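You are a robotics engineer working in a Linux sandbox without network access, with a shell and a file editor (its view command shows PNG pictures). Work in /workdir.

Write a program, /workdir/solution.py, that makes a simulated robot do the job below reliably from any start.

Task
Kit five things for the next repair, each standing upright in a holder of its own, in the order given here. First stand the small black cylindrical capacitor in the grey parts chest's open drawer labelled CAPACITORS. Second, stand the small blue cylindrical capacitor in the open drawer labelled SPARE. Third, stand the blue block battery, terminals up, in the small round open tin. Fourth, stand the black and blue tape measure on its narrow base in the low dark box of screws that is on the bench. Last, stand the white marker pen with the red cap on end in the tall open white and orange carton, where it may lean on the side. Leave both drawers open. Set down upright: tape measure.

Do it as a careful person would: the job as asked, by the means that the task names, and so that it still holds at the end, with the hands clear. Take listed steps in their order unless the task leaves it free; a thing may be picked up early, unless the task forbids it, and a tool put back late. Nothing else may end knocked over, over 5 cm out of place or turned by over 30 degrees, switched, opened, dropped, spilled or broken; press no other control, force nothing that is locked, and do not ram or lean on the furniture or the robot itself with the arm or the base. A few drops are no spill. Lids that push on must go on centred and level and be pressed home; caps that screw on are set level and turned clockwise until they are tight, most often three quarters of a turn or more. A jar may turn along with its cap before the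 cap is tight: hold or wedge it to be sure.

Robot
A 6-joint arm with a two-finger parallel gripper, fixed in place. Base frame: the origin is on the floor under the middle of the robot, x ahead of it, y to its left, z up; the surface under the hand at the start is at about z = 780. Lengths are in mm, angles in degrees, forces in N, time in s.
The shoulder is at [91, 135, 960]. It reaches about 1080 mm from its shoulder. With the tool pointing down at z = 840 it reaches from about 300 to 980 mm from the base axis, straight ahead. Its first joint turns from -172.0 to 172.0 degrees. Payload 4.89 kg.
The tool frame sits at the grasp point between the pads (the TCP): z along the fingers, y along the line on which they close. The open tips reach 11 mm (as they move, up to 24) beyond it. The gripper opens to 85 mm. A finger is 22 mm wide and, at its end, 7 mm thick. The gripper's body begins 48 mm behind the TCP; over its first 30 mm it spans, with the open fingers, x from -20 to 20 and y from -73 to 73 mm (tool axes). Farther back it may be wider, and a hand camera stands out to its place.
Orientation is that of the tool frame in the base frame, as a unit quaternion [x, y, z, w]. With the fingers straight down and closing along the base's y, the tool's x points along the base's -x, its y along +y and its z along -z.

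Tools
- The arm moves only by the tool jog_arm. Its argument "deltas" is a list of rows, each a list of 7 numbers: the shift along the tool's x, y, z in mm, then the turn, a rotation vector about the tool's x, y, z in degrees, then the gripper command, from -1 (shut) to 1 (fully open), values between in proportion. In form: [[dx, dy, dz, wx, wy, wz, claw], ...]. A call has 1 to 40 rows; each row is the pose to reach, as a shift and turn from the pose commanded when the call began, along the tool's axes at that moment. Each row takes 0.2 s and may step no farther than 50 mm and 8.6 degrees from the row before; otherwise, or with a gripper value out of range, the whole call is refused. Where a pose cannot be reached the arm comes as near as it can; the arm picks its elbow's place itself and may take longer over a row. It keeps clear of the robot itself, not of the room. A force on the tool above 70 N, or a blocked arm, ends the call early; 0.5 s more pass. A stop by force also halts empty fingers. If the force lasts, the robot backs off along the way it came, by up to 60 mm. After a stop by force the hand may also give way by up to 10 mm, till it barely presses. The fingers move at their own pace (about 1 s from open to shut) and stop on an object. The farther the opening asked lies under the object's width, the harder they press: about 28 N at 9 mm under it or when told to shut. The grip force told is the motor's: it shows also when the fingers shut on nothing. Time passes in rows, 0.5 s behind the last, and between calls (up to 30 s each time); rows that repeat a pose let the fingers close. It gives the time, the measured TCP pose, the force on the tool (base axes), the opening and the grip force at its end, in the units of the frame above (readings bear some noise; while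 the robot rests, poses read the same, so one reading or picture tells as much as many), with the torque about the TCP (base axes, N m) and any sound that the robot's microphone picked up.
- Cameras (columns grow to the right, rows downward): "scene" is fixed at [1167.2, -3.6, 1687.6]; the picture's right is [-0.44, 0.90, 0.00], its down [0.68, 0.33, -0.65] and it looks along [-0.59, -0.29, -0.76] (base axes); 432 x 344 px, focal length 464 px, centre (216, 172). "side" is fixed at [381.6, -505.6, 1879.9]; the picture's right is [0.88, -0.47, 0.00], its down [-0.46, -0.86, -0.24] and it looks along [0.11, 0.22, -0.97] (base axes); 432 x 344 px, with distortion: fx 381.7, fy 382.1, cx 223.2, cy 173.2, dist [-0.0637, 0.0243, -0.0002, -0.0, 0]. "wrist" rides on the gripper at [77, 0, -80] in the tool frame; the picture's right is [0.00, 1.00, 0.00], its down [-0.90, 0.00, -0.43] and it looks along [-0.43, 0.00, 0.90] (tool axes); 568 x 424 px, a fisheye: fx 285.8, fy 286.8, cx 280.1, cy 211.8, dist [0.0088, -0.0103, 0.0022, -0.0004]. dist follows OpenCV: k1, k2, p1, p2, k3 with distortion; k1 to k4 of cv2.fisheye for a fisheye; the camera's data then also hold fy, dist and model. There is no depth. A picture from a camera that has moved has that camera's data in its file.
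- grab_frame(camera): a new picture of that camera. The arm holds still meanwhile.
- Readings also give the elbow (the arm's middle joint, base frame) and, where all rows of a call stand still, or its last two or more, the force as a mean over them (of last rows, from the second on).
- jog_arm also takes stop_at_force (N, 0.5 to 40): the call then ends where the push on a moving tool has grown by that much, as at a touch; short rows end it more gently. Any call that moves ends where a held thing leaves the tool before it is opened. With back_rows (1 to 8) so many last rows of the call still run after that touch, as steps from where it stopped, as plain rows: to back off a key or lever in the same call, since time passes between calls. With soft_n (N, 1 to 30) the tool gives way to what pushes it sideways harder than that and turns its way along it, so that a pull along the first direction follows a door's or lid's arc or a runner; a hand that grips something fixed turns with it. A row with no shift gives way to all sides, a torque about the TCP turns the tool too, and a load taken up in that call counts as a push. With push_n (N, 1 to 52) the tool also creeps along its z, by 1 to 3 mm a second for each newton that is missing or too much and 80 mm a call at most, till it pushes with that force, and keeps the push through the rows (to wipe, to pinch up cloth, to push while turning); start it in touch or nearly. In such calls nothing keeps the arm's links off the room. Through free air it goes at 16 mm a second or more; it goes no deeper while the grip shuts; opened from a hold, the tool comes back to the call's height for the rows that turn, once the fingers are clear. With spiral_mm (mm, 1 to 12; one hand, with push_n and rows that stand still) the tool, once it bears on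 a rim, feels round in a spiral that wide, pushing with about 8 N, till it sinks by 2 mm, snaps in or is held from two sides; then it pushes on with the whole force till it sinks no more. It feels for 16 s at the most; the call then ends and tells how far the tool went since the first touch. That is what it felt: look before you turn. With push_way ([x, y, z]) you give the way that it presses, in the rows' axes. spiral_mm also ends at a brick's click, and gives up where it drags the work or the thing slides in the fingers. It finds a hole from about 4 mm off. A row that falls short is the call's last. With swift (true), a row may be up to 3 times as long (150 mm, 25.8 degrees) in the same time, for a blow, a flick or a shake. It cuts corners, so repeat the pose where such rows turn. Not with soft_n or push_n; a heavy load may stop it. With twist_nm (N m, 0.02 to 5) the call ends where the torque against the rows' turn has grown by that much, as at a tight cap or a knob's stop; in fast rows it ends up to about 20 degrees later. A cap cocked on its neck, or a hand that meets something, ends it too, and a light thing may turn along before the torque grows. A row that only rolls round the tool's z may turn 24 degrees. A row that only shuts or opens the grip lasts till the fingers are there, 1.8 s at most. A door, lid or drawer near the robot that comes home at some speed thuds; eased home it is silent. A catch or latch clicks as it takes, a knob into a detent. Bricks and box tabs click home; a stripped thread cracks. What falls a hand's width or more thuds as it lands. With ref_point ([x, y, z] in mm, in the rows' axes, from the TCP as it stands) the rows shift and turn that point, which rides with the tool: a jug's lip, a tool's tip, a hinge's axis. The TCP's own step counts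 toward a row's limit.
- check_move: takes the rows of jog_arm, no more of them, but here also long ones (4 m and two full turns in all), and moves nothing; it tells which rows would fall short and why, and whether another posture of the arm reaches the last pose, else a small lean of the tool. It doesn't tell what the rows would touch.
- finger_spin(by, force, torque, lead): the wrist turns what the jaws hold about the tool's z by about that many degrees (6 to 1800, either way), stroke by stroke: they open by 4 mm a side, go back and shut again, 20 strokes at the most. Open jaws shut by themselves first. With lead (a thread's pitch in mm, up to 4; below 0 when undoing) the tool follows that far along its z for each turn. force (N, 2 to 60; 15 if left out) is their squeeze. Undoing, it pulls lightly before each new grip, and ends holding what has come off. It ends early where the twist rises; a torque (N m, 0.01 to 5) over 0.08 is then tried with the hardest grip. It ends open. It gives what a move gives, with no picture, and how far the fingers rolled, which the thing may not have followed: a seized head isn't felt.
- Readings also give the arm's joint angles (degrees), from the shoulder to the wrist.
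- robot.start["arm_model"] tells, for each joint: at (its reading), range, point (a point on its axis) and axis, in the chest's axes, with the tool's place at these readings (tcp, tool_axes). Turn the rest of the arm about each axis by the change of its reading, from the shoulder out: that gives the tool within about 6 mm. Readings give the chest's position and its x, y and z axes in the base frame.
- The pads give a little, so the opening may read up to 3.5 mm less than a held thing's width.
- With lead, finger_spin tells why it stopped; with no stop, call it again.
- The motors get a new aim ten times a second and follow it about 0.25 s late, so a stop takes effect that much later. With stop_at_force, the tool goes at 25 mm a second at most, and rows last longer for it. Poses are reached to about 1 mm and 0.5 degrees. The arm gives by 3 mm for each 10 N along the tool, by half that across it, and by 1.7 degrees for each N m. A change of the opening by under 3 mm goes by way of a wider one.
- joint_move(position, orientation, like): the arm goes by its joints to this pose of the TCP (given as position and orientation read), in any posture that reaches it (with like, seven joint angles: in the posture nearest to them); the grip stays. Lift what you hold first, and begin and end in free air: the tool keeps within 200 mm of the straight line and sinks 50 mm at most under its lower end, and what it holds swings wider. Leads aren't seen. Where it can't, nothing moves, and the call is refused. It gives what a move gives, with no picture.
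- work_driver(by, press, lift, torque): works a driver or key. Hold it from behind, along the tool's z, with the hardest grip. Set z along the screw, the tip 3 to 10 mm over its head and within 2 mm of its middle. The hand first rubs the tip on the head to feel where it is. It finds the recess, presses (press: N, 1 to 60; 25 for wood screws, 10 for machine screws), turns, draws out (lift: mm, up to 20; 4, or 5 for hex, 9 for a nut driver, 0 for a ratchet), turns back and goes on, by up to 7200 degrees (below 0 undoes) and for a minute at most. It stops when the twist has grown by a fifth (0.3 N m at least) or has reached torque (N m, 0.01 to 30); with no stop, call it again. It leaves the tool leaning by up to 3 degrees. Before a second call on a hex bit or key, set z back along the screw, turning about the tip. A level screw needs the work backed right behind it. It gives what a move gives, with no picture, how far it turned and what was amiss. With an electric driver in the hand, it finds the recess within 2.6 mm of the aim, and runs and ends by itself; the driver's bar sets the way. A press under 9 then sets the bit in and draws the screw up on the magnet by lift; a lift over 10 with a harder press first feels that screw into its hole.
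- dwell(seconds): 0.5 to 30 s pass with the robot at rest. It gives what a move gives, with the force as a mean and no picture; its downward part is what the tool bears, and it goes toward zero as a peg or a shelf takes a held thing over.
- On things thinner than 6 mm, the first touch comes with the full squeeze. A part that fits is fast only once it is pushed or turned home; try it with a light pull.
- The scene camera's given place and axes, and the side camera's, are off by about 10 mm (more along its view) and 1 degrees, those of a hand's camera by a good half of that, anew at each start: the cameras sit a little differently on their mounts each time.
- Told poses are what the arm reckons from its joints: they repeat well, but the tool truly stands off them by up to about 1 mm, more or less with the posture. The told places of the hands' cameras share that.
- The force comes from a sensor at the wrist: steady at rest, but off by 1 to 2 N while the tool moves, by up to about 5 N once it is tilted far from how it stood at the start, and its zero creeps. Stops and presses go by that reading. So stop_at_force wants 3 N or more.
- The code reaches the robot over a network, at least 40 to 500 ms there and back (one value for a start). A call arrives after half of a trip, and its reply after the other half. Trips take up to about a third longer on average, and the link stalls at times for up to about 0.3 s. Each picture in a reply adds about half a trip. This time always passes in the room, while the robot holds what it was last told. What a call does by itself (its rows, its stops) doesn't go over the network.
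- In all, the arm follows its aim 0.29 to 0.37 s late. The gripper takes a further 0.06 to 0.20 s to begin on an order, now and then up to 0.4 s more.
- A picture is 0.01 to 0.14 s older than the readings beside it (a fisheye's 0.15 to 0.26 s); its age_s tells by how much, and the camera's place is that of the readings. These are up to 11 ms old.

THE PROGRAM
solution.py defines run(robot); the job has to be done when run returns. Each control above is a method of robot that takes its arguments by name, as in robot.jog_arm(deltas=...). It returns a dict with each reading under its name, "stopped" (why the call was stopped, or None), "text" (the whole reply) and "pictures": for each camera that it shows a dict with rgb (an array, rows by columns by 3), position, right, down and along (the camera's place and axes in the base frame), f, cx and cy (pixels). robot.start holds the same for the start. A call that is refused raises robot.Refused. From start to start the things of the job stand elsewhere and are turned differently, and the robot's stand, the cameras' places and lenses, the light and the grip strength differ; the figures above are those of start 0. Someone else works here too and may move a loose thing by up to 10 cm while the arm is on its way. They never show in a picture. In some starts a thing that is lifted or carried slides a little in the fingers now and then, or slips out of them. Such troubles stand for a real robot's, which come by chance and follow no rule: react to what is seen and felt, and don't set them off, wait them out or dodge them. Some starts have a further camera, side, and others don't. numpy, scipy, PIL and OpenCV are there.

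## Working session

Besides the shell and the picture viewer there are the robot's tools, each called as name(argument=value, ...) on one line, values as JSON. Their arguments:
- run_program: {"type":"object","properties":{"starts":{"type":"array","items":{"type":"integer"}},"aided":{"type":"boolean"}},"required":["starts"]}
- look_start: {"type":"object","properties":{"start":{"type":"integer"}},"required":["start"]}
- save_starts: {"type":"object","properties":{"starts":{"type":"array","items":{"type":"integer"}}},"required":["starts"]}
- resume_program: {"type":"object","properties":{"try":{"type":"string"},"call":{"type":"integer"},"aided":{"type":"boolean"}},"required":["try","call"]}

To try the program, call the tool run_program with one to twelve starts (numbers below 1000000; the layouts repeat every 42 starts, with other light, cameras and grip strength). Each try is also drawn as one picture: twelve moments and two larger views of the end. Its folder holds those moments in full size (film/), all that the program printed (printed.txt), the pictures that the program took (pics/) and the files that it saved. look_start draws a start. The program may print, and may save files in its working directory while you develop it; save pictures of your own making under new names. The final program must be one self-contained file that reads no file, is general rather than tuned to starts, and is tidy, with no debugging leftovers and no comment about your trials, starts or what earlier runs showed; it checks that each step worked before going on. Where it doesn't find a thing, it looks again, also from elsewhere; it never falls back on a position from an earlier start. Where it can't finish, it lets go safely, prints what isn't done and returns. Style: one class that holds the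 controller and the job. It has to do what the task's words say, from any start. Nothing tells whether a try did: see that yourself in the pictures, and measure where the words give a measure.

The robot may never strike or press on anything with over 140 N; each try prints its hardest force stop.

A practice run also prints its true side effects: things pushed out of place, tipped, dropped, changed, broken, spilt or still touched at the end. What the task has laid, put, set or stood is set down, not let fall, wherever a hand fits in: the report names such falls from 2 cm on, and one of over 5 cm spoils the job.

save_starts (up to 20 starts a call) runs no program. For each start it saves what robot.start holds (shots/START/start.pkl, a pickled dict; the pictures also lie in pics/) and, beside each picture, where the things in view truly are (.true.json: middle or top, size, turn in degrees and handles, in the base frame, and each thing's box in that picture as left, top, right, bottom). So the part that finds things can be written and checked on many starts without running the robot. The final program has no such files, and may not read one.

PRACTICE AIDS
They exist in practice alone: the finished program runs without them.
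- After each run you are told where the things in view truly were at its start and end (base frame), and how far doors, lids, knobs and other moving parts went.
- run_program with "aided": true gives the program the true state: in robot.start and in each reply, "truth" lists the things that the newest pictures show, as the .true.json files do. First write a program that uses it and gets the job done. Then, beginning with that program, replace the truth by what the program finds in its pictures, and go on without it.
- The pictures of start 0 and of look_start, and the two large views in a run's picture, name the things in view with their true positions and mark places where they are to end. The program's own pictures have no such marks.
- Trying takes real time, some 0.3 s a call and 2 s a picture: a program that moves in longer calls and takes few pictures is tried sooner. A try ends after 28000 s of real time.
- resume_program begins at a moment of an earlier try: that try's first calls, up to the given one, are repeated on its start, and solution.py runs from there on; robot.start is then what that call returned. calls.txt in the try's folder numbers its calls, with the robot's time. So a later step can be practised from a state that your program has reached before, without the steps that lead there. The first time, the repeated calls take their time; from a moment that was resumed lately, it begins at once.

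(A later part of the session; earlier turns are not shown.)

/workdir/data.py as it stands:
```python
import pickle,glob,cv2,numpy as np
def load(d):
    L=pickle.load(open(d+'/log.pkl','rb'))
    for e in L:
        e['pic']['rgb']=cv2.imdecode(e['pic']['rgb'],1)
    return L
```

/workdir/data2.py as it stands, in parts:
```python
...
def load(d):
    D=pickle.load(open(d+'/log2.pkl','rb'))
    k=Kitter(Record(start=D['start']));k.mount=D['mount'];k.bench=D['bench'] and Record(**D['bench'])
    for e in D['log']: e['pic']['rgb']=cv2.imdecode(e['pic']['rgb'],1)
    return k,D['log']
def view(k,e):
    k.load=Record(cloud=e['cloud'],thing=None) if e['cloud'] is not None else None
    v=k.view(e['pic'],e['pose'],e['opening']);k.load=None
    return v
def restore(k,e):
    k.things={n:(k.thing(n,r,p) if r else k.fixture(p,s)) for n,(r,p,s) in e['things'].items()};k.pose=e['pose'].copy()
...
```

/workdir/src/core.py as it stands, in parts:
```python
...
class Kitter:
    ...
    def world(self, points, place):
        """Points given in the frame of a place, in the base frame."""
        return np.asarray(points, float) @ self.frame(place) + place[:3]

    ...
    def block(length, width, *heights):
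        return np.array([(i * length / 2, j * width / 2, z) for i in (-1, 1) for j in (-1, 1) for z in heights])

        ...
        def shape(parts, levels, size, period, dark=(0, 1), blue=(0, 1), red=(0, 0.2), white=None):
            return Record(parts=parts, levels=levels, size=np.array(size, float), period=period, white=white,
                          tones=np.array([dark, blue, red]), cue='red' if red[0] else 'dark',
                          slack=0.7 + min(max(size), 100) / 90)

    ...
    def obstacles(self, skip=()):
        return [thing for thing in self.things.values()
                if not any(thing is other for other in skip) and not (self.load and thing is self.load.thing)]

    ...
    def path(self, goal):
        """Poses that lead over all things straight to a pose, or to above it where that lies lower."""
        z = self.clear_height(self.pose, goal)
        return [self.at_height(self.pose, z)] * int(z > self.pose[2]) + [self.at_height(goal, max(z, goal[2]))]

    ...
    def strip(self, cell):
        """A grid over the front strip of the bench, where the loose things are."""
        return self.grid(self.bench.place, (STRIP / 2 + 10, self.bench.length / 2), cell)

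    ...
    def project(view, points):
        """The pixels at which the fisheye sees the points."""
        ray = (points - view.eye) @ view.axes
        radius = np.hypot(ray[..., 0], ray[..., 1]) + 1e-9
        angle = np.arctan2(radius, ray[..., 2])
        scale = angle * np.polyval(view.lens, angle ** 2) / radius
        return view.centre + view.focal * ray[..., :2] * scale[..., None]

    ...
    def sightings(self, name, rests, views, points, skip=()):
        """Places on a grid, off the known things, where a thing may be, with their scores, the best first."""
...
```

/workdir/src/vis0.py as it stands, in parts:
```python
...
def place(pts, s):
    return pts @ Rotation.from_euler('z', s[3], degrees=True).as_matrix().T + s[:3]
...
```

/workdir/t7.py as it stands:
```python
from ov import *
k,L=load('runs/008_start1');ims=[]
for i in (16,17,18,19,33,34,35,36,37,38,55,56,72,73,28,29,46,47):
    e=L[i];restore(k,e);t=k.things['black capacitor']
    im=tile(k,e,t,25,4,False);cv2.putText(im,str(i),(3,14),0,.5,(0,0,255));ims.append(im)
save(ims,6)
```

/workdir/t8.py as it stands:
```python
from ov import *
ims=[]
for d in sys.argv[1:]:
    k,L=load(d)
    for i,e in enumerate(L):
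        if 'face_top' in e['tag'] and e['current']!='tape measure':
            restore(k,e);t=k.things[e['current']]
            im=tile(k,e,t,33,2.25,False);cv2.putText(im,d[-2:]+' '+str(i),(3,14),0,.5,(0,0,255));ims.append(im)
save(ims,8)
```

```bash
cd /workdir && cat src/tail.py; cat build.sh; cat data2.py; cat /tmp/t7.py; cat ed.py; cat sum.sh
```

```text
# ---- development tail ----
import pickle, sys, time, traceback
np.set_printoptions(suppress=True, precision=1, linewidth=190)
DROP, ONLY, FUMBLE, ENDS, RIM, ROLL, STAND = {}, None, None, False, False, 0, False
#CONFIG


class Dev(Kitter):
    def __init__(self, robot):
        self.log, self.true, self.seen_true, self.carries = [], {}, {}, {}
        super().__init__(robot)
        self.note(robot.start)
        self.keep(robot.start['pictures']['wrist'], 'start')
        self.drop = dict(DROP)

    def note(self, r):
        if 'truth' not in r: return
        names = {'block battery': 'battery', 'small tin': 'tin', 'tape measure': 'tape measure', 'box of wood screws': 'screw box', 'marker pen': 'marker', 'light bulb box': 'carton', 'capacitors drawer': 'CAPACITORS', 'spare drawer': 'SPARE'}
        self.raw = r['truth']
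        caps = [x for x in r['truth'] if x['name'] == 'capacitor']
        if len(caps) == 2: self.true['black capacitor'], self.true['blue capacitor'] = caps
        elif caps:
            k = [n for n in ('black capacitor', 'blue capacitor') if n in self.true]
            same = [n for n in k if self.true[n]['centre'] == caps[0]['centre']]
            if k and not same and getattr(self, 'current', '') in k: self.true[self.current] = caps[0]
        for x in r['truth']:
            if x.get('centre', [0, 0, 0])[2] < 1200 and x['name'] in names and ('top' if 'drawer' in x['name'] else 'centre') in x: self.true[names[x['name']]] = x

    def keep(self, p, tag):
        p = dict(p); p['rgb'] = cv2.imencode('.png', p['rgb'])[1]
        self.log.append(dict(tag=tag, pic=p, pose=self.pose.copy(), opening=self.reading['opening'], true=dict(self.true), t=self.reading['time_s'], cloud=self.load.cloud if self.load else None, current=getattr(self, 'current', ''),
                             things={k: (getattr(t, 'rest', None), t.place.copy(), t.size) for k, t in self.things.items()}))

    def err(self, name):
        t, x = self.things.get(name), self.true.get(name)
        if t is None or x is None: return ''
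        c = np.array(x.get('centre', x.get('top')))
        per = t.shape.period if t.shape else 90
        return 'ERR %s %.1f tilt %s' % (t.place[:2] - c[:2], self.wrap(t.place[3] - x.get('yaw', 0), per) if per else 0, x.get('tilt'))

    def shoot(self):
        r = self.robot.grab_frame(camera='wrist')
        self.note(r)
        tag = '/'.join(f.name for f in traceback.extract_stack()[-4:-1] if f.name not in ('look', '<listcomp>'))
        self.keep(r['pictures']['wrist'], tag)
        print('  PIC', len(self.log) - 1, tag)
        return r['pictures']['wrist'], self.pose.copy(), self.reading['opening']

    def send(self, poses, **kw):
        try:
            return super().send(poses, **kw)
        finally:
            r = self.reading; self.note(r)
            print('    t%.1f' % r['time_s'], sys._getframe(2).f_code.co_name, sys._getframe(1).f_code.co_name, self.pose, 'off', (self.pose - poses[-1])[:3], 'F', r['ft_force'], 'w', r['opening'], (r['stopped'] or '')[:50], [l for l in r['text'].split('\n') if 'hear' in l] or '')

    def sightings(self, name, rests, views, points, skip=()):
        f = super().sightings(name, rests, views, points, skip)
        u = []
        for t in f:
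            if all(np.linalg.norm(t.place[:2] - o.place[:2]) > 5 or t.rest != o.rest for o in u): u.append(t)
        print('  SEE', name, len(views), ' | '.join('%s %s %.2f' % (t.rest, t.place[[0, 1, 3]].round(), t.score) for t in u[:3]))
        return f

    def best_sighting(self, thing, views, grounds):
        b = super().best_sighting(thing, views, grounds)
        if b.score: print('  BEST', thing.name, b.rest, b.place[[0, 1, 3]].round(), '%.2f' % b.score, 'old %.2f' % self.score(b, self.first.views))
        return b

    def confirm(self, thing, views):
        old = thing.place.copy()
        ok = super().confirm(thing, views)
        print('  CONFIRM', thing.name, ok, '%.2f' % self.score(thing, views), 'by', (thing.place - old)[[0, 1, 3]], self.err(thing.name))
        return ok

    def shows(self, view, points, cue):
        s = super().shows(view, points, cue); print('  SHOWS', cue, '%.3f' % s); return s

    def word_length(self, views, drawer):
        s = super().word_length(views, drawer); print('  WORD', drawer, '%.2f' % s); return s

    def survey(self):
        try: super().survey()
        except Exception: traceback.print_exc(file=sys.stdout); raise
        print('BENCH', self.bench.place, self.bench.length, 'MOUNT', self.mount)
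        for k, t in self.things.items(): print('THING', k, t.place, '%.2f' % getattr(t, 'score', 0), self.err(k))

    def seek(self, thing):
        r = super().seek(thing)
        x = self.true.get(thing.name, {})
        print('SOUGHT', thing.name, thing.rest, thing.place, '%.2f' % getattr(thing, 'score', 0), 'NOT FOUND' if not r else self.err(thing.name), x.get('centre'))
        return r

    def pick(self, thing, grasp):
        print('PICK', thing.name, thing.rest, grasp.pose, grasp.opening, 'gap %.1f' % self.gap(self.hand(grasp.opening) @ self.axes(grasp.pose).T + grasp.pose[:3], [thing]))
        super().pick(thing, grasp)

    def grasps(self, thing, plain=False):
        if ROLL and (thing.name, 'roll') not in self.carries and sys._getframe(1).f_code.co_name == 'stow':
            if not plain: return None
            self.carries[thing.name, 'roll'] = 1
            self.top_ways = lambda t, p: [w for w in Kitter.top_ways(self, t, p) if abs(w[2][1]) == ROLL]
            try: return super().grasps(thing, plain)
            finally: del self.top_ways
        if ENDS and thing.rest != 'up' and thing.name != 'marker' and thing.name not in self.carries and sys._getframe(1).f_code.co_name == 'stow':
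            if not plain: return None
            self.carries[thing.name] = 1
            self.top_ways = lambda t, p: [w for w in Kitter.top_ways(self, t, p) if w[3] != t.size[1]]
            try: return super().grasps(thing, plain)
            finally: del self.top_ways
        return super().grasps(thing, plain)

    def put_in(self, holder):
        name = self.load.thing.name
        if STAND and name == 'marker' and 'stand' not in self.carries:
            self.carries['stand'] = 1
            thing = self.load.thing
            self.put_down(True)
            self.move(self.at_height(self.pose, self.pose[2] + 20))
            vars(thing).update(vars(self.thing(name, 'side', thing.place + [25, -20, 0, 0])))
            raise InterruptedError('practice: stood on the bench')
        if RIM and name == 'marker' and 'rim' not in self.carries:
            self.carries['rim'] = 1
            self.load.foot = self.load.foot + 28 * np.array([-0.707, 0, 0.707])
        self.practice(None, name) if self.drop.get(name) else super().put_in(holder)

    def plainness(self, thing, views, end):
        s = super().plainness(thing, views, end); print('  END', thing.name, thing.rest, end, '%.2f' % s); return s

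    def look(self):
        v = super().look()
        seen = [(t.name, self.score(t, [v]), t.missed) for t in self.obstacles() if t.shape and self.in_sight(t, v)]
        print('  WATCH', ' '.join('%s %.2f%s' % (n[:7].replace(' ', '_'), s, '!' * int(m)) for n, s, m in seen))
        return v

    def practice(self, goal, name):
        height, tilt, roll = self.drop[name].pop(0)
        spots = self.strip(40).reshape(-1, 3)
        s = spots[np.argmax(np.minimum(self.room(spots), 100) - np.linalg.norm(spots[:, :2] - self.pose[:2], axis=1) / 20)]
        self.carry(np.r_[s[:2], self.pose[2:]])
        self.move(np.r_[s[:2], BENCH + height, self.pose[3], self.pose[4] + tilt, roll])
        print('PRACTICE DROP', name)
        load, self.load = self.load, None
        self.set_grip(85)
        self.move(np.r_[s[:2], BENCH + 200, self.pose[3], 0, 0])
        load.thing.place[:2] = s[:2]
        raise InterruptedError('practice drop')

    def move(self, *goals, pace=1.0):
        if not (FUMBLE and sys._getframe(1).f_code.co_name == 'carry' and sys._getframe(2).f_code.co_name == 'put_in') or self.load.thing.name in self.carries:
            return super().move(*goals, pace=pace)
        load = self.load; self.carries[load.thing.name] = 1
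        poses = self.eased(goals, pace)
        share = np.random.default_rng(int(self.home[0] * 10 + self.reading['time_s'] * 10)).uniform(*FUMBLE)
        n = max(int(share * (len(poses) - 2)), 2)
        poses = (poses + poses[-1:] * 3)[:n + 3]
        if len(poses) > 40: self.send(poses[:-30]); poses = poses[-30:]
        rows = self.rows(poses)
        for row in rows[-3:]: row[-1] = min((load.width + 12) / 42.5 - 1, 1)
        self.reading = self.robot.jog_arm(deltas=rows); self.pose = poses[-1].copy(); self.pose = self.measured()
        self.grip, self.load = load.width + 12, None
        load.thing.place[:2] = (self.pose[:3] + self.axes(self.pose) @ load.cloud.mean(0))[:2]
        raise InterruptedError('the %s FUMBLED at %.2f, %s, %.0f from goal' % (load.thing.name, share, self.pose[:3].round(), np.linalg.norm(self.pose[:2] - goals[-1][:2])))

    def lower(self, option, rest, ease, spare):
        name = self.load.thing.name
        print('LOWER', name, option.pose)
        super().lower(option, rest, ease, spare)
        if self.true:
            r = self.robot.grab_frame(camera='wrist'); self.note(r)
            print('AFTER', [(n[:7], self.true[n].get('centre', self.true[n].get('top')), self.true[n].get('tilt')) for n in (name, dict(STEPS)[name]) if n in self.true])

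    def stow(self, thing, holder):
        self.current = thing.name
        if ONLY and thing.name not in ONLY: return
        try: super().stow(thing, holder)
        except Exception as trouble:
            if not (FUMBLE and isinstance(trouble, RuntimeError)): traceback.print_exc(file=sys.stdout); raise
            print('Stopped (going on):', trouble, self.true.get(thing.name)); self.withdraw()
        print('TRUE', self.true.get(thing.name, ''))


def run(robot):
    job = Dev(robot)
    try:
        job.run()
    except Exception:
        traceback.print_exc(file=sys.stdout)
    finally:
        pickle.dump(dict(log=job.log, mount=job.mount, bench=job.bench and vars(job.bench), start={k: v for k, v in robot.start.items() if k != 'pictures'}), open('log2.pkl', 'wb'))
        print('cpu', time.process_time())
        print('\n' * 2600 + '.')
#!/bin/bash
# ./build.sh [python config line]  -> development build;  ./build.sh final -> the program alone
cd /workdir
if [ "$1" = final ]; then cp src/core.py solution.py; else cat src/core.py src/tail.py | sed "s/^#CONFIG/$1/" > solution.py; fi
python3 -m py_compile solution.py && wc -l solution.py
import sys; sys.path.insert(0,'/workdir/src')
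from core import *
import pickle,glob
np.set_printoptions(suppress=True, precision=2, linewidth=190)
def load(d):
    D=pickle.load(open(d+'/log2.pkl','rb'))
    k=Kitter(Record(start=D['start']));k.mount=D['mount'];k.bench=D['bench'] and Record(**D['bench'])
    for e in D['log']: e['pic']['rgb']=cv2.imdecode(e['pic']['rgb'],1)
    return k,D['log']
def view(k,e):
    k.load=Record(cloud=e['cloud'],thing=None) if e['cloud'] is not None else None
    v=k.view(e['pic'],e['pose'],e['opening']);k.load=None
    return v
def restore(k,e):
    k.things={n:(k.thing(n,r,p) if r else k.fixture(p,s)) for n,(r,p,s) in e['things'].items()};k.pose=e['pose'].copy()
if __name__=='__main__':
    d,cols,scale=sys.argv[1],int(sys.argv[2]),float(sys.argv[3]);k,L=load(d);ims=[]
    for a in sys.argv[4:]:
        r=[int(x) for x in a.split('-')]
        for i in range(r[0],min(r[-1]+1,len(L))):
            im=cv2.resize(L[i]['pic']['rgb'][...,::-1],None,fx=scale,fy=scale,interpolation=cv2.INTER_AREA if scale<1 else cv2.INTER_CUBIC)
            cv2.putText(im,f"{i} {L[i]['tag'][-24:]}",(4,14),0,.45,(0,255,255),1);ims.append(im)
    while len(ims)%cols: ims.append(ims[0]*0)
    cv2.imwrite('/workdir/v/a.png',np.vstack([np.hstack(ims[i:i+cols]) for i in range(0,len(ims),cols)]))
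import sys; sys.path.insert(0,'/tmp')
import t5
from t5 import *
S[:]=[(o,v) for o,v in S if o['e']['pose'][2]>1050]
def gauge(k,v,pose,cloud,cap_near,prior=(0.004,0.004,0.01),w=1.2,end=65.5,R=(7.5,8,8,7)):
    centre=cloud.mean(0);a=np.linalg.svd(cloud-centre)[2][0];tip=k.tip(17)*UP
    a=a*np.sign(a@(centre-tip))
    sw,sl,sh=(x.ravel()[:,None] for x in np.meshgrid(np.arange(-10,20.),np.arange(-6,25.),np.arange(-6,12.)))
    ax=Rotation.from_rotvec(-sw*[0,1,0],degrees=True).apply(a);n=np.cross(ax,[0,1,0]);n*=-np.sign(n[0]@([77,0,-80]-centre))
    mid=tip+ax*((centre-tip)@a+sl)+n*sh
    e=-1 if cap_near else 1
    score=0
    for at,way,r in zip((-67,-61,21,end),(1,-1,1,-1),R):
        P=mid[:,None]+ax[:,None]*(e*(at+way*np.array([2*w,w,-w,-2*w])))[None,:,None]-n[:,None]*r
        score=score+k.sample(v.red,k.project(v,P@k.axes(pose).T+pose[:3]))@[.5,.5,-.5,-.5]
    cost=score-prior[0]*abs(sw[:,0])-prior[1]*abs(sl[:,0])-prior[2]*abs(sh[:,0])
    i=cost.argmax()
    return mid[i],ax[i],score[i],(sw[i,0],sl[i,0],sh[i,0])
t5.gauge=gauge
test(True,R=(8,8,8,8))
for kw in (dict(prior=(.01,.01,.05)),dict(prior=(.02,.02,.1)),dict(prior=(.02,.02,.2)),dict(prior=(.01,.01,1)),dict(prior=(.02,.02,.1),w=.8),dict(prior=(.02,.02,.1),w=1.6),dict(prior=(.02,.02,.1),end=66.5)): test(R=(8,8,8,8),**kw)
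test(True,R=(8,8,8,8),prior=(.02,.02,.1))
k2,L=load('runs/037_start203');p,pose=pic('runs/036_start203/pics/179_wrist.png');v=k2.view(p,pose,17)
cl=[o for o,_ in S if abs(o['e']['pose'][4]-45)<1][0]['e']['cloud'];r=gauge(k2,v,pose,cl,True,prior=(.02,.02,.1));print(r,pose[:3]+k.axes(pose)@(r[0]+67.5*r[1]))
class Ed:
    def __init__(s,f='/workdir/src/core.py'): s.f=f;s.s=open(f).read()
    def rep(s,a,b):
        assert s.s.count(a)==1,(s.s.count(a),a);s.s=s.s.replace(a,b)
    def fun(s,name,new):
        import re
        m=re.search(r'(    @staticmethod\n)?    def %s\(.*?\n(?=\n    (def |@|# )|\n\ndef )'%name,s.s,re.S);assert m,name
        s.s=s.s[:m.start()]+new.strip('\n')+'\n'+s.s[m.end():] if new.strip() else s.s[:m.start()]+s.s[m.end()+1:]
    def __enter__(s): return s
    def __exit__(s,*a):
        if a[0] is None: open(s.f,'w').write(s.s)
#!/bin/bash
# one-line-per-event summary of tries
for d in "$@"; do echo "== $d"; grep -E "^(SOUGHT|Stopped|Trying|While|Traceback|[A-Za-z]*Error|AFTER|PICK)|CONFIRM.*False|CONFIRM.*True 0\.[0-6]|SHOWS blue 0.0[0-4]| END |hear" $d/printed.txt | grep -vE "^SOUGHT.*filled.* (0\.[789]|1\.0)" | python3 -c "
import sys,re
out=[]
for l in sys.stdin:
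    l=re.sub(' +',' ',l.strip())
    if l.startswith('AFTER'):
        a=eval(l[6:]);z={'tin':799,'screw b':806,'carton':839}
        bad=[x for x in a if x[0] in z and (abs(x[1][2]-z[x[0]])>1 or (x[2] or 0)>2)]
        if bad: out.append('LIFTED '+str(a))
        continue
    if l.startswith('PICK'):
        g=float(l.split()[-1]);p=re.search(r'\[(.*)\]',l).group(1).split()
        out.append('P:%s/%s/%s%s'%(l.split()[1][:4],l.split('[')[0].split()[-1],p[4].rstrip('.'),' gap%g'%g if g<8 else ''));continue
    out.append('\n '+l.replace('Trying again: the','!').replace(' out of the fingers.','')[:120])
print(' '.join(out))"; python3 moved.py $d; done
```

```bash
cd /workdir && cat /tmp/t5.py; ls /tmp/*.py; ls runs | tail -60; ls runs/0*/log2.pkl | wc -l; cat pics.py
```

```text
import sys; sys.path.insert(0,'/workdir')
from pics import *
out=pickle.load(open('/tmp/held.pkl','rb'))
k=Kitter(Record(start=out[0]['start']))
def gauge(k,v,pose,cloud,cap_near,prior=(0.004,0.004,0.01),w=1.2,plug=-58.5,ring=22.5,r=8):
    centre=cloud.mean(0);u,s,vt=np.linalg.svd(cloud-centre);a=vt[0];tip=k.tip(17)*UP
    a=a*np.sign(a@(centre-tip))      # toward the foot
    sw,sl,sh=(x.ravel()[:,None] for x in np.meshgrid(np.arange(-10,20.),np.arange(-6,25.),np.arange(-6,12.)))
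    ax=Rotation.from_rotvec(-sw*[0,1,0],degrees=True).apply(a);n=np.cross(ax,[0,1,0]);n*=-np.sign(n[0]@([77,0,-80]-centre))
    mid=tip+ax*((centre-tip)@a+sl)+n*((centre-tip)@n[len(n)//2]*0+sh)
    e=-1 if cap_near else 1
    score=0
    for at,side,way in ((-67,-1 if cap_near else 1,1),(plug,-1,-1),(ring,-1,1),(66,1 if cap_near else -1,-1)):
        P=mid[:,None]+ax[:,None]*(e*(at+way*np.array([2*w,w,-w,-2*w])))[None,:,None]+n[:,None]*side*(r if abs(at)<60 else r-1.2)
        red=k.sample(v.red,k.project(v,P@k.axes(pose).T+pose[:3]).reshape(-1,4,2)) if len(P)<32000 else None
        score=score+red@[.5,.5,-.5,-.5]
    cost=score-prior[0]*abs(sw[:,0])-prior[1]*abs(sl[:,0])-prior[2]*abs(sh[:,0])
    i=cost.argmax()
    return mid[i],ax[i],score[i],(sw[i,0],sl[i,0],sh[i,0])
S=[]
for o in out:
    e=o['e']
    if e['pose'][4]<30 or o['tilt'] is None: continue
    k.mount=o['mount'];v=k.view(e['pic'],e['pose'],e['opening']);S.append((o,v))
def test(show=False,**kw):
    E=[]
    for o,v in S:
        e=o['e'];pose=e['pose']
        r=max((gauge(k,v,pose,e['cloud'],c,**kw)+(c,) for c in (True,False)),key=lambda r:r[2])
        R=k.axes(pose);foot=pose[:3]+R@(r[0]+67.5*r[1]);h=k.heading(pose[3])
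        tilt=o['tilt'];cand=[np.array(o['t']['centre'])@h+s*67.5*math.sin(math.radians(tilt-90)) for s in (1,-1)]
        c=pose[:3]+R@e['cloud'].mean(0)
        truefoot=cand[0] if abs(o['off'][0])<1.2 else max(cand,key=lambda x:x*np.sign(o['off'][0]))
        if abs(o['off'][0])<1.2: truefoot=np.mean(cand)
        E.append((foot@h-truefoot,c@h-truefoot,(pose[:3]+R@r[0])[2]-o['t']['centre'][2],r[2],r[4],*r[3]))
    E=np.array(E,float)
    print(kw,'gauged',np.percentile(E[:,0],[0,5,50,95,100]),'assumed',np.percentile(E[:,1],[0,5,50,95,100]),'z',np.percentile(E[:,2],[0,50,100]),'score',np.percentile(E[:,3],[0,5,50]))
    if show:
        for i in np.argsort(-abs(E[:,0]))[:8].tolist()+np.argsort(-abs(E[:,1]))[:5].tolist(): print(S[i][0]['d'],S[i][0]['i'],E[i])
        print('cap near',np.median(E[E[:,4]==1],axis=0),'plug near',np.median(E[E[:,4]==0],axis=0),(E[:,4]==1).sum(),len(E))
if __name__=='__main__':
    test(True)
    k2,L=load('runs/037_start203');p,pose=pic('runs/036_start203/pics/179_wrist.png');v=k2.view(p,pose,17)
    cl=[o for o,_ in S if abs(o['e']['pose'][4]-45)<1][0]['e']['cloud'];r=gauge(k2,v,pose,cl,True);print(r,pose[:3]+k.axes(pose)@(r[0]+67.5*r[1]))
/tmp/e1.py
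/tmp/t1.py
/tmp/t2.py
/tmp/t3.py
/tmp/t4.py
/tmp/t5.py
/tmp/t6.py
/tmp/t7.py
/tmp/t8.py
029_start157
029_start169
030_start156
030_start157
030_start161
030_start162
031_start170
031_start171
031_start172
031_start173
031_start174
031_start175
031_start176
031_start177
031_start178
031_start179
031_start40
031_start41
032_start171
032_start172
032_start177
032_start40
033_start170
033_start173
033_start174
033_start176
033_start178
033_start179
033_start40
033_start41
034_start170
034_start171
034_start172
034_start40
035_start180
035_start181
035_start182
035_start183
035_start184
035_start185
035_start186
035_start187
035_start188
035_start189
035_start190
035_start191
036_start192
036_start193
036_start194
036_start195
036_start196
036_start197
036_start198
036_start199
036_start200
036_start201
036_start202
036_start203
037_start197
037_start203
144
# views from the pictures of an unaided run
from data2 import *
import json
def pic(path):
    j=json.load(open(path[:-4]+'.json'));p={k:(np.array(v,float) if isinstance(v,list) else v) for k,v in j.items()}
    p['rgb']=cv2.imread(path)[...,::-1].copy()
    cam=np.array([p['right'],p['down'],p['along']]).T
    a=math.atan2(.43,.90);intool=np.array([[0,1,0],[-math.cos(a),0,-math.sin(a)],[-math.sin(a),0,math.cos(a)]]).T
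    R=Rotation.from_matrix(cam@intool.T);tcp=p['position']-R.apply([77,0,-80])
    yaw=math.degrees(math.atan2(*(R.as_matrix()[:,1][[0,1]]*[-1,1])))
    t=(Rotation.from_matrix(Kitter.axes([0,0,0,yaw,0,0])).inv()*R).as_euler('ZYX',degrees=True)
    return p,np.array([*tcp,yaw-t[0],-t[1],t[2]])
```

```bash
cd /workdir && cat /tmp/t8.py; python3 - <<'E'
from data2 import *
k,L=load('runs/037_start197')
for i,e in enumerate(L[:30]): print(i,e['tag'],list(e['things'])[-3:] if e['things'] else '')
print(L[0]['true'].keys(), L[5]['true']['black capacitor'])
E
grep -E "SEE|BEST|THING" runs/037_start197/printed.txt | head -50
```

```text
import sys; sys.path.insert(0,'/workdir')
from pics import *
import time
k,L=load('runs/037_start203');restore(k,L[14])
for n in ('black capacitor','blue capacitor','battery','tape measure'): k.things.pop(n,None)
for n in ('tin','screw box'): k.things[n]=k.thing(n,'filled',k.things[n].place)
k.things['carton'].place=np.array([621.4,8.6,780,-40.7])
m=k.things['marker'];m.place=np.array([880.3,162.6,780,150.2])
g=k.grasps(m)
k.load=k.held(m,g,g.pose,17)
def carry(goal):
    start,end=(p[:2]+(k.axes(p)@k.load.cloud.mean(0))[:2] for p in (k.pose,goal))
    print(k.pose,k.reaches(k.pose),'goal',goal)
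    P=k.route(k.pose,goal+np.r_[start-end,0,0,0,0],goal)
    print('    ',P[0],k.reaches(P[0]),[[int(k.reaches(p)) for p in np.linspace(a,b,4)] for a,b in zip(P,P[1:])])
    raise InterruptedError
k.carry=carry
for yaw in (137.4,139.3,141):
  for z in (1050,1066,1080):
    k.pose=np.array([635,-3.5,z,yaw,45,0])
    try:k.put_down(False)
    except InterruptedError: pass
for yaw in (135,137,139,141,143): print(yaw,[k.reaches(np.array([635,-3.5,z,yaw,t,0])) for z in (930,1000,1066,1080) for t in (45,35)])
0 start 
1 run/survey/survey 
2 run/survey/survey 
3 run/survey/survey 
4 survey/sweep/visit 
5 survey/sweep/visit 
6 survey/sweep/visit 
7 survey/sweep/visit 
8 survey/sweep/visit 
9 survey/sweep/visit 
10 survey/sweep/visit 
11 survey/survey/visit 
12 survey/survey/visit 
13 survey/survey/visit 
14 look_round ['marker', 'tape measure', 'screw box']
15 look_round ['marker', 'tape measure', 'screw box']
16 look_round ['marker', 'tape measure', 'screw box']
17 look_round ['marker', 'tape measure', 'screw box']
18 look_round ['marker', 'tape measure', 'screw box']
19 look_round ['marker', 'tape measure', 'screw box']
20 pick ['carton', 'marker', 'screw box']
21 pick ['carton', 'marker', 'screw box']
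22 look_round ['carton', 'marker', 'screw box']
23 look_round ['carton', 'marker', 'screw box']
24 look_round ['carton', 'marker', 'screw box']
25 pick ['carton', 'marker', 'screw box']
26 pick ['carton', 'marker', 'screw box']
27 put_down ['carton', 'marker', 'screw box']
28 pick ['carton', 'marker', 'screw box']
29 pick ['carton', 'marker', 'screw box']
dict_keys(['black capacitor', 'blue capacitor', 'CAPACITORS', 'SPARE', 'battery', 'tin', 'tape measure', 'screw box', 'marker', 'carton']) {'name': 'capacitor', 'centre': [612.0, -188.0, 798.0], 'size': [16.0, 16.0, 36.0], 'yaw': 108.0, 'tilt': 0, 'foot_top_z': [780.0, 816.0]}
  SEE chest 3 up [ 716. -765.  -45.] 0.79 | up [ 711. -670.   46.] 0.44 | up [ 645. -694.  -45.] 0.41
  SEE knob 3 up [ 512. -695.  -45.] 0.91 | up [ 646. -562.  -45.] 0.89 | up [ 649. -568.  -45.] 0.75
  SEE black capacitor 10 up [ 879. -187.  -46.] 0.74 | up [ 471. -431.  -46.] 0.68 | up [ 612. -188.  -46.] 0.67
  SEE blue capacitor 10 up [ 409. -422.  -46.] 1.00 | up [ 612. -188.  -46.] 0.76 | up [ 405. -328.  -46.] 0.75
  SEE battery 10 up [ 403. -335.   64.] 0.98 | up [ 408. -334.  -30.] 0.62 | up [ 401. -331.  -20.] 0.62
  SEE tin 10 up [ 300. -493.  -46.] 1.00 | up [ 420. -506.  -46.] 0.61 | up [ 492. -470.  -46.] 0.60
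  SEE tape measure 10 up [ 580. -221.  -49.] 0.96 | up [ 577. -224.  -41.] 0.76 | up [ 437. -502.  -39.] 0.65
  SEE screw box 10 up [ 457. -481.   47.] 0.95 | up [ 463. -472.   46.] 0.75 | up [ 484. -451.   46.] 0.51
  SEE marker 10 side [765. 124. 167.] 0.97 | side [ 433. -612.  -19.] 0.68 | side [ 443. -609.  -30.] 0.35
  SEE carton 10 up [ 703. -182.  -16.] 0.97 | up [ 892. -178.   15.] 0.72 | up [ 894. -171.  -41.] 0.71
  SEE black capacitor 10 up [ 879. -186.  -46.] 0.75 | up [ 871. -185.  -46.] 0.73 | up [ 612. -188.  -46.] 0.67
  SEE black capacitor 3 side [ 950. -210.  -19.] 0.59 | side [ 958. -213.  -20.] 0.59 | side [ 938. -206.  -20.] 0.58
  BEST black capacitor side [ 950. -210.  -19.] 0.59 old 0.00
  SEE black capacitor 3 up [ 613. -188.  -46.] 0.90 | side [ 611. -191.   51.] 0.63 | side [ 617. -191.  -31.] 0.49
  BEST black capacitor up [ 613. -188.  -46.] 0.90 old 0.00
THING chest [ 715.6 -764.9  780.   -45.1] 0.00 
THING SPARE [ 558.7 -742.1  780.   -45.1] 0.00 ERR [-0.3  0.9] -0.1 tilt None
THING ('SPARE', 'wall', 0) [ 517.8 -701.   780.   -45.1] 0.00 
THING ('SPARE', 'wall', -43) [ 528.2 -772.4  780.   -45.1] 0.00 
THING ('SPARE', 'wall', 43) [ 589.2 -711.7  780.   -45.1] 0.00 
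THING CAPACITORS [ 692.4 -608.4  780.   -45.1] 0.00 ERR [-0.6 -0.4] -0.1 tilt None
THING ('CAPACITORS', 'wall', 0) [ 651.5 -567.3  780.   -45.1] 0.00 
THING ('CAPACITORS', 'wall', -43) [ 662.  -638.7  780.   -45.1] 0.00 
THING ('CAPACITORS', 'wall', 43) [ 722.9 -578.   780.   -45.1] 0.00 
THING ('back of the bench', -1) [  212.5 -1223.3   780.    -45.1] 0.00 
THING ('back of the bench', 1) [1176.4 -263.9  780.   -45.1] 0.00 
THING blue capacitor [ 409.2 -422.5  780.   -46. ] 1.00 ERR [0.2 0.5] 0.0 tilt 0
THING tin [ 300.2 -493.3  780.   -46. ] 1.00 ERR [1.2 0.7] 0.0 tilt 0
THING battery [ 403.3 -335.   780.    64.2] 0.98 ERR [0.3 0. ] 1.2 tilt 0
THING carton [ 702.6 -182.2  780.   -15.6] 0.97 ERR [-1.4 -0.2] 0.4 tilt 0
THING marker [765.4 124.2 780.  167.2] 0.97 ERR [-0.6 -1.8] 0.2 tilt 0
THING tape measure [ 580.4 -220.5  780.   -48.6] 0.96 ERR [-0.6  0.5] 0.4 tilt 1
THING screw box [ 456.5 -480.8  780.    46.7] 0.95 ERR [-0.5  3.2] 0.7 tilt 0
THING black capacitor [ 612.9 -188.3  780.   -46. ] 0.90 ERR [ 0.9 -0.3] 0.0 tilt 0
  SEE marker 1 side [766. 124. 167.] 0.89 | up [708. 133. -46.] 0.08 | down [709. 137. -46.] 0.06
  BEST marker side [766. 124. 167.] 0.89 old 0.97
  SEE marker 1 side [826. 160. 164.] 0.47 | side [741. 184. -16.] 0.14 | side [804. 235.  61.] 0.02
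  BEST marker side [826. 160. 164.] 0.47 old 0.00
  SEE marker 3 side [827. 160. 164.] 0.94 | down [859. -17. -46.] 0.12 | down [876.   1. -46.] 0.11
  BEST marker side [827. 160. 164.] 0.94 old 0.00
  SEE marker 1 side [826. 161. 164.] 0.88 | side [824. 152. 145.] 0.33 | up [770. 173. -46.] 0.08
  BEST marker side [826. 161. 164.] 0.88 old 0.00
  SEE marker 1 side [826. 161. 164.] 0.80 | side [824. 153. 146.] 0.32 | down [807. 166. -46.] 0.14
  BEST marker side [826. 161. 164.] 0.80 old 0.00
  SEE marker 1 side [851. 123. 150.] 0.98 | side [848. 118. 142.] 0.52 | side [841. 111. 132.] 0.41
  BEST marker side [851. 123. 150.] 0.98 old 0.00
  SEE marker 1 side [850. 123. 150.] 0.82 | side [845. 116. 132.] 0.32 | side [835. 127. 144.] 0.28
  BEST marker side [850. 123. 150.] 0.82 old 0.00
  SEE carton 1 up [ 704. -184.  -15.] 0.98 | up [ 701. -199.  -13.] 0.61 | up [ 708. -168.  -16.] 0.51
  BEST carton up [ 704. -184.  -15.] 0.98 old 0.95
```

```bash
cd /workdir && cat > /tmp/s1.py <<'E'
import sys; sys.path.insert(0,'/workdir')
from data2 import *
import multiprocessing as mp,time
cv2.setNumThreads(1)
def screened(k,v,things):
    seen=v.seen.copy()
    for t in things:
        for part in t.shape.parts+([] if t.shape.white is None else [t.shape.white]):
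            P=k.world(part,t.place)
            if t.name=='carton': P=k.world(k.block(*t.size[:2],0,t.size[2]),t.place)
            if ((P-v.eye)@v.axes)[:,2].min()>10:
                cv2.fillConvexPoly(seen,cv2.convexHull(np.int32(k.project(v,P))),0)
    return Record(**{**vars(v),'seen':seen})
def job(d):
    try:k,L=load(d)
    except Exception as e: return []
    F=[e for e in L[:14] if e['tag'] in('run/survey/survey','survey/sweep/visit')]
    nxt=[e for e in L if e['tag'].endswith('pick')]
    if len(F)<8 or not nxt: return []
    V=[view(k,e) for e in F];restore(k,nxt[0]);out=[]
    true=F[-1]['true']
    for name in('black capacitor','blue capacitor','tin','battery'):
        if name not in k.things or name not in true: continue
        t=k.things[name];c=np.array(true[name]['centre'][:2]);row=[]
        others=[o for o in k.obstacles([t]) if o.shape]
        for views in (V,[screened(k,v,others) for v in V]):
            f=k.sightings(name,['up'],views,k.strip(2),[t])
            ok=[x for x in f if np.linalg.norm(x.place[:2]-c)<5];bad=[x for x in f if np.linalg.norm(x.place[:2]-c)>25]
            row+=[ok[0].score if ok else 0,bad[0].score if bad else 0,np.linalg.norm(ok[0].place[:2]-c) if ok else 9]
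        out.append((d,name,row))
    return out
if __name__=='__main__':
    ds={}
    for d in sorted(glob.glob('runs/0*/log2.pkl')): ds[d.split('_start')[1].split('/')[0]]=d[:-9]
    print(len(ds))
    R=sum(mp.Pool(2).map(job,list(ds.values())),[])
    pickle.dump(R,open('/tmp/s1.pkl','wb'))
    for name in('black capacitor','blue capacitor','tin','battery'):
        A=np.array([r[2] for r in R if r[1]==name]);D=[r[0] for r in R if r[1]==name]
        print(name,len(A))
        for o in(0,3): print('  true',np.percentile(A[:,o],[0,5,25,50]),'false',np.percentile(A[:,o+1],[50,75,95,100]),'margin',np.sort(A[:,o]-A[:,o+1])[:6],'err',np.percentile(A[:,o+2],[50,95,100]))
        for i in np.argsort(np.minimum(A[:,0]-A[:,1],A[:,3]-A[:,4]))[:4]: print('    ',D[i],A[i])
E
time python3 /tmp/s1.py
```

```text
105
black capacitor 80
  true [0.56 0.83 0.92 0.96] false [0.72 0.75 0.79 0.79] margin [-0.03  0.03  0.05  0.07  0.08  0.08] err [1.07 2.13 2.27]
  true [0.73 0.84 0.94 0.96] false [0.74 0.76 0.79 0.82] margin [-0.05  0.03  0.04  0.08  0.12  0.12] err [1.07 2.13 2.28]
     runs/016_start5 [0.73 0.75 0.86 0.73 0.78 0.86]
     runs/023_start131 [0.75 0.72 0.9  0.75 0.72 0.9 ]
     runs/019_start24 [0.84 0.78 2.14 0.84 0.8  2.14]
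     runs/024_start142 [0.86 0.79 2.27 0.94 0.79 2.28]
blue capacitor 80
  true [0.63 0.76 0.88 0.93] false [0.5  0.51 0.54 0.59] margin [0.1  0.19 0.22 0.23 0.25 0.3 ] err [1.14 2.13 2.74]
  true [0.66 0.77 0.91 0.94] false [0.5  0.52 0.54 0.55] margin [0.11 0.19 0.24 0.25 0.25 0.27] err [1.14 2.13 2.74]
     runs/019_start24 [0.63 0.53 1.93 0.66 0.54 2.05]
     runs/019_start27 [0.7  0.51 1.23 0.7  0.51 1.23]
     runs/018_start23 [0.76 0.54 1.09 0.79 0.54 1.09]
     runs/024_start142 [0.82 0.59 1.79 0.82 0.54 1.79]
tin 101
  true [0.92 0.94 0.98 0.99] false [0.07 0.31 0.53 0.71] margin [0.27 0.28 0.41 0.44 0.44 0.45] err [1.13 2.05 3.69]
  true [0.93 0.95 0.98 0.99] false [0.09 0.31 0.53 0.71] margin [0.26 0.28 0.28 0.41 0.44 0.44] err [1.12 2.02 3.69]
     runs/020_start36 [0.97 0.15 1.29 0.97 0.71 1.29]
     runs/017_start10 [0.98 0.71 0.21 0.99 0.71 0.81]
     runs/021_start100 [0.95 0.67 1.52 0.95 0.67 1.52]
     runs/034_start171 [0.93 0.53 1.78 0.93 0.53 1.78]
battery 81
  true [0.79 0.84 0.93 0.96] false [0.   0.   0.15 0.34] margin [0.65 0.79 0.81 0.81 0.81 0.82] err [0.98 2.22 3.27]
  true [0.79 0.84 0.96 0.98] false [0.   0.04 0.09 0.24] margin [0.74 0.79 0.81 0.82 0.83 0.83] err [1.05 2.22 3.27]
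     runs/019_start25 [0.99 0.34 0.28 0.99 0.   0.28]
     runs/027_start164 [0.98 0.   0.97 0.98 0.24 0.97]
     runs/024_start142 [0.79 0.   2.19 0.79 0.   2.12]
     runs/016_start6 [0.86 0.04 0.34 0.91 0.11 0.34]
real	4m48.603s
user	8m58.559s
sys	0m8.670s
```

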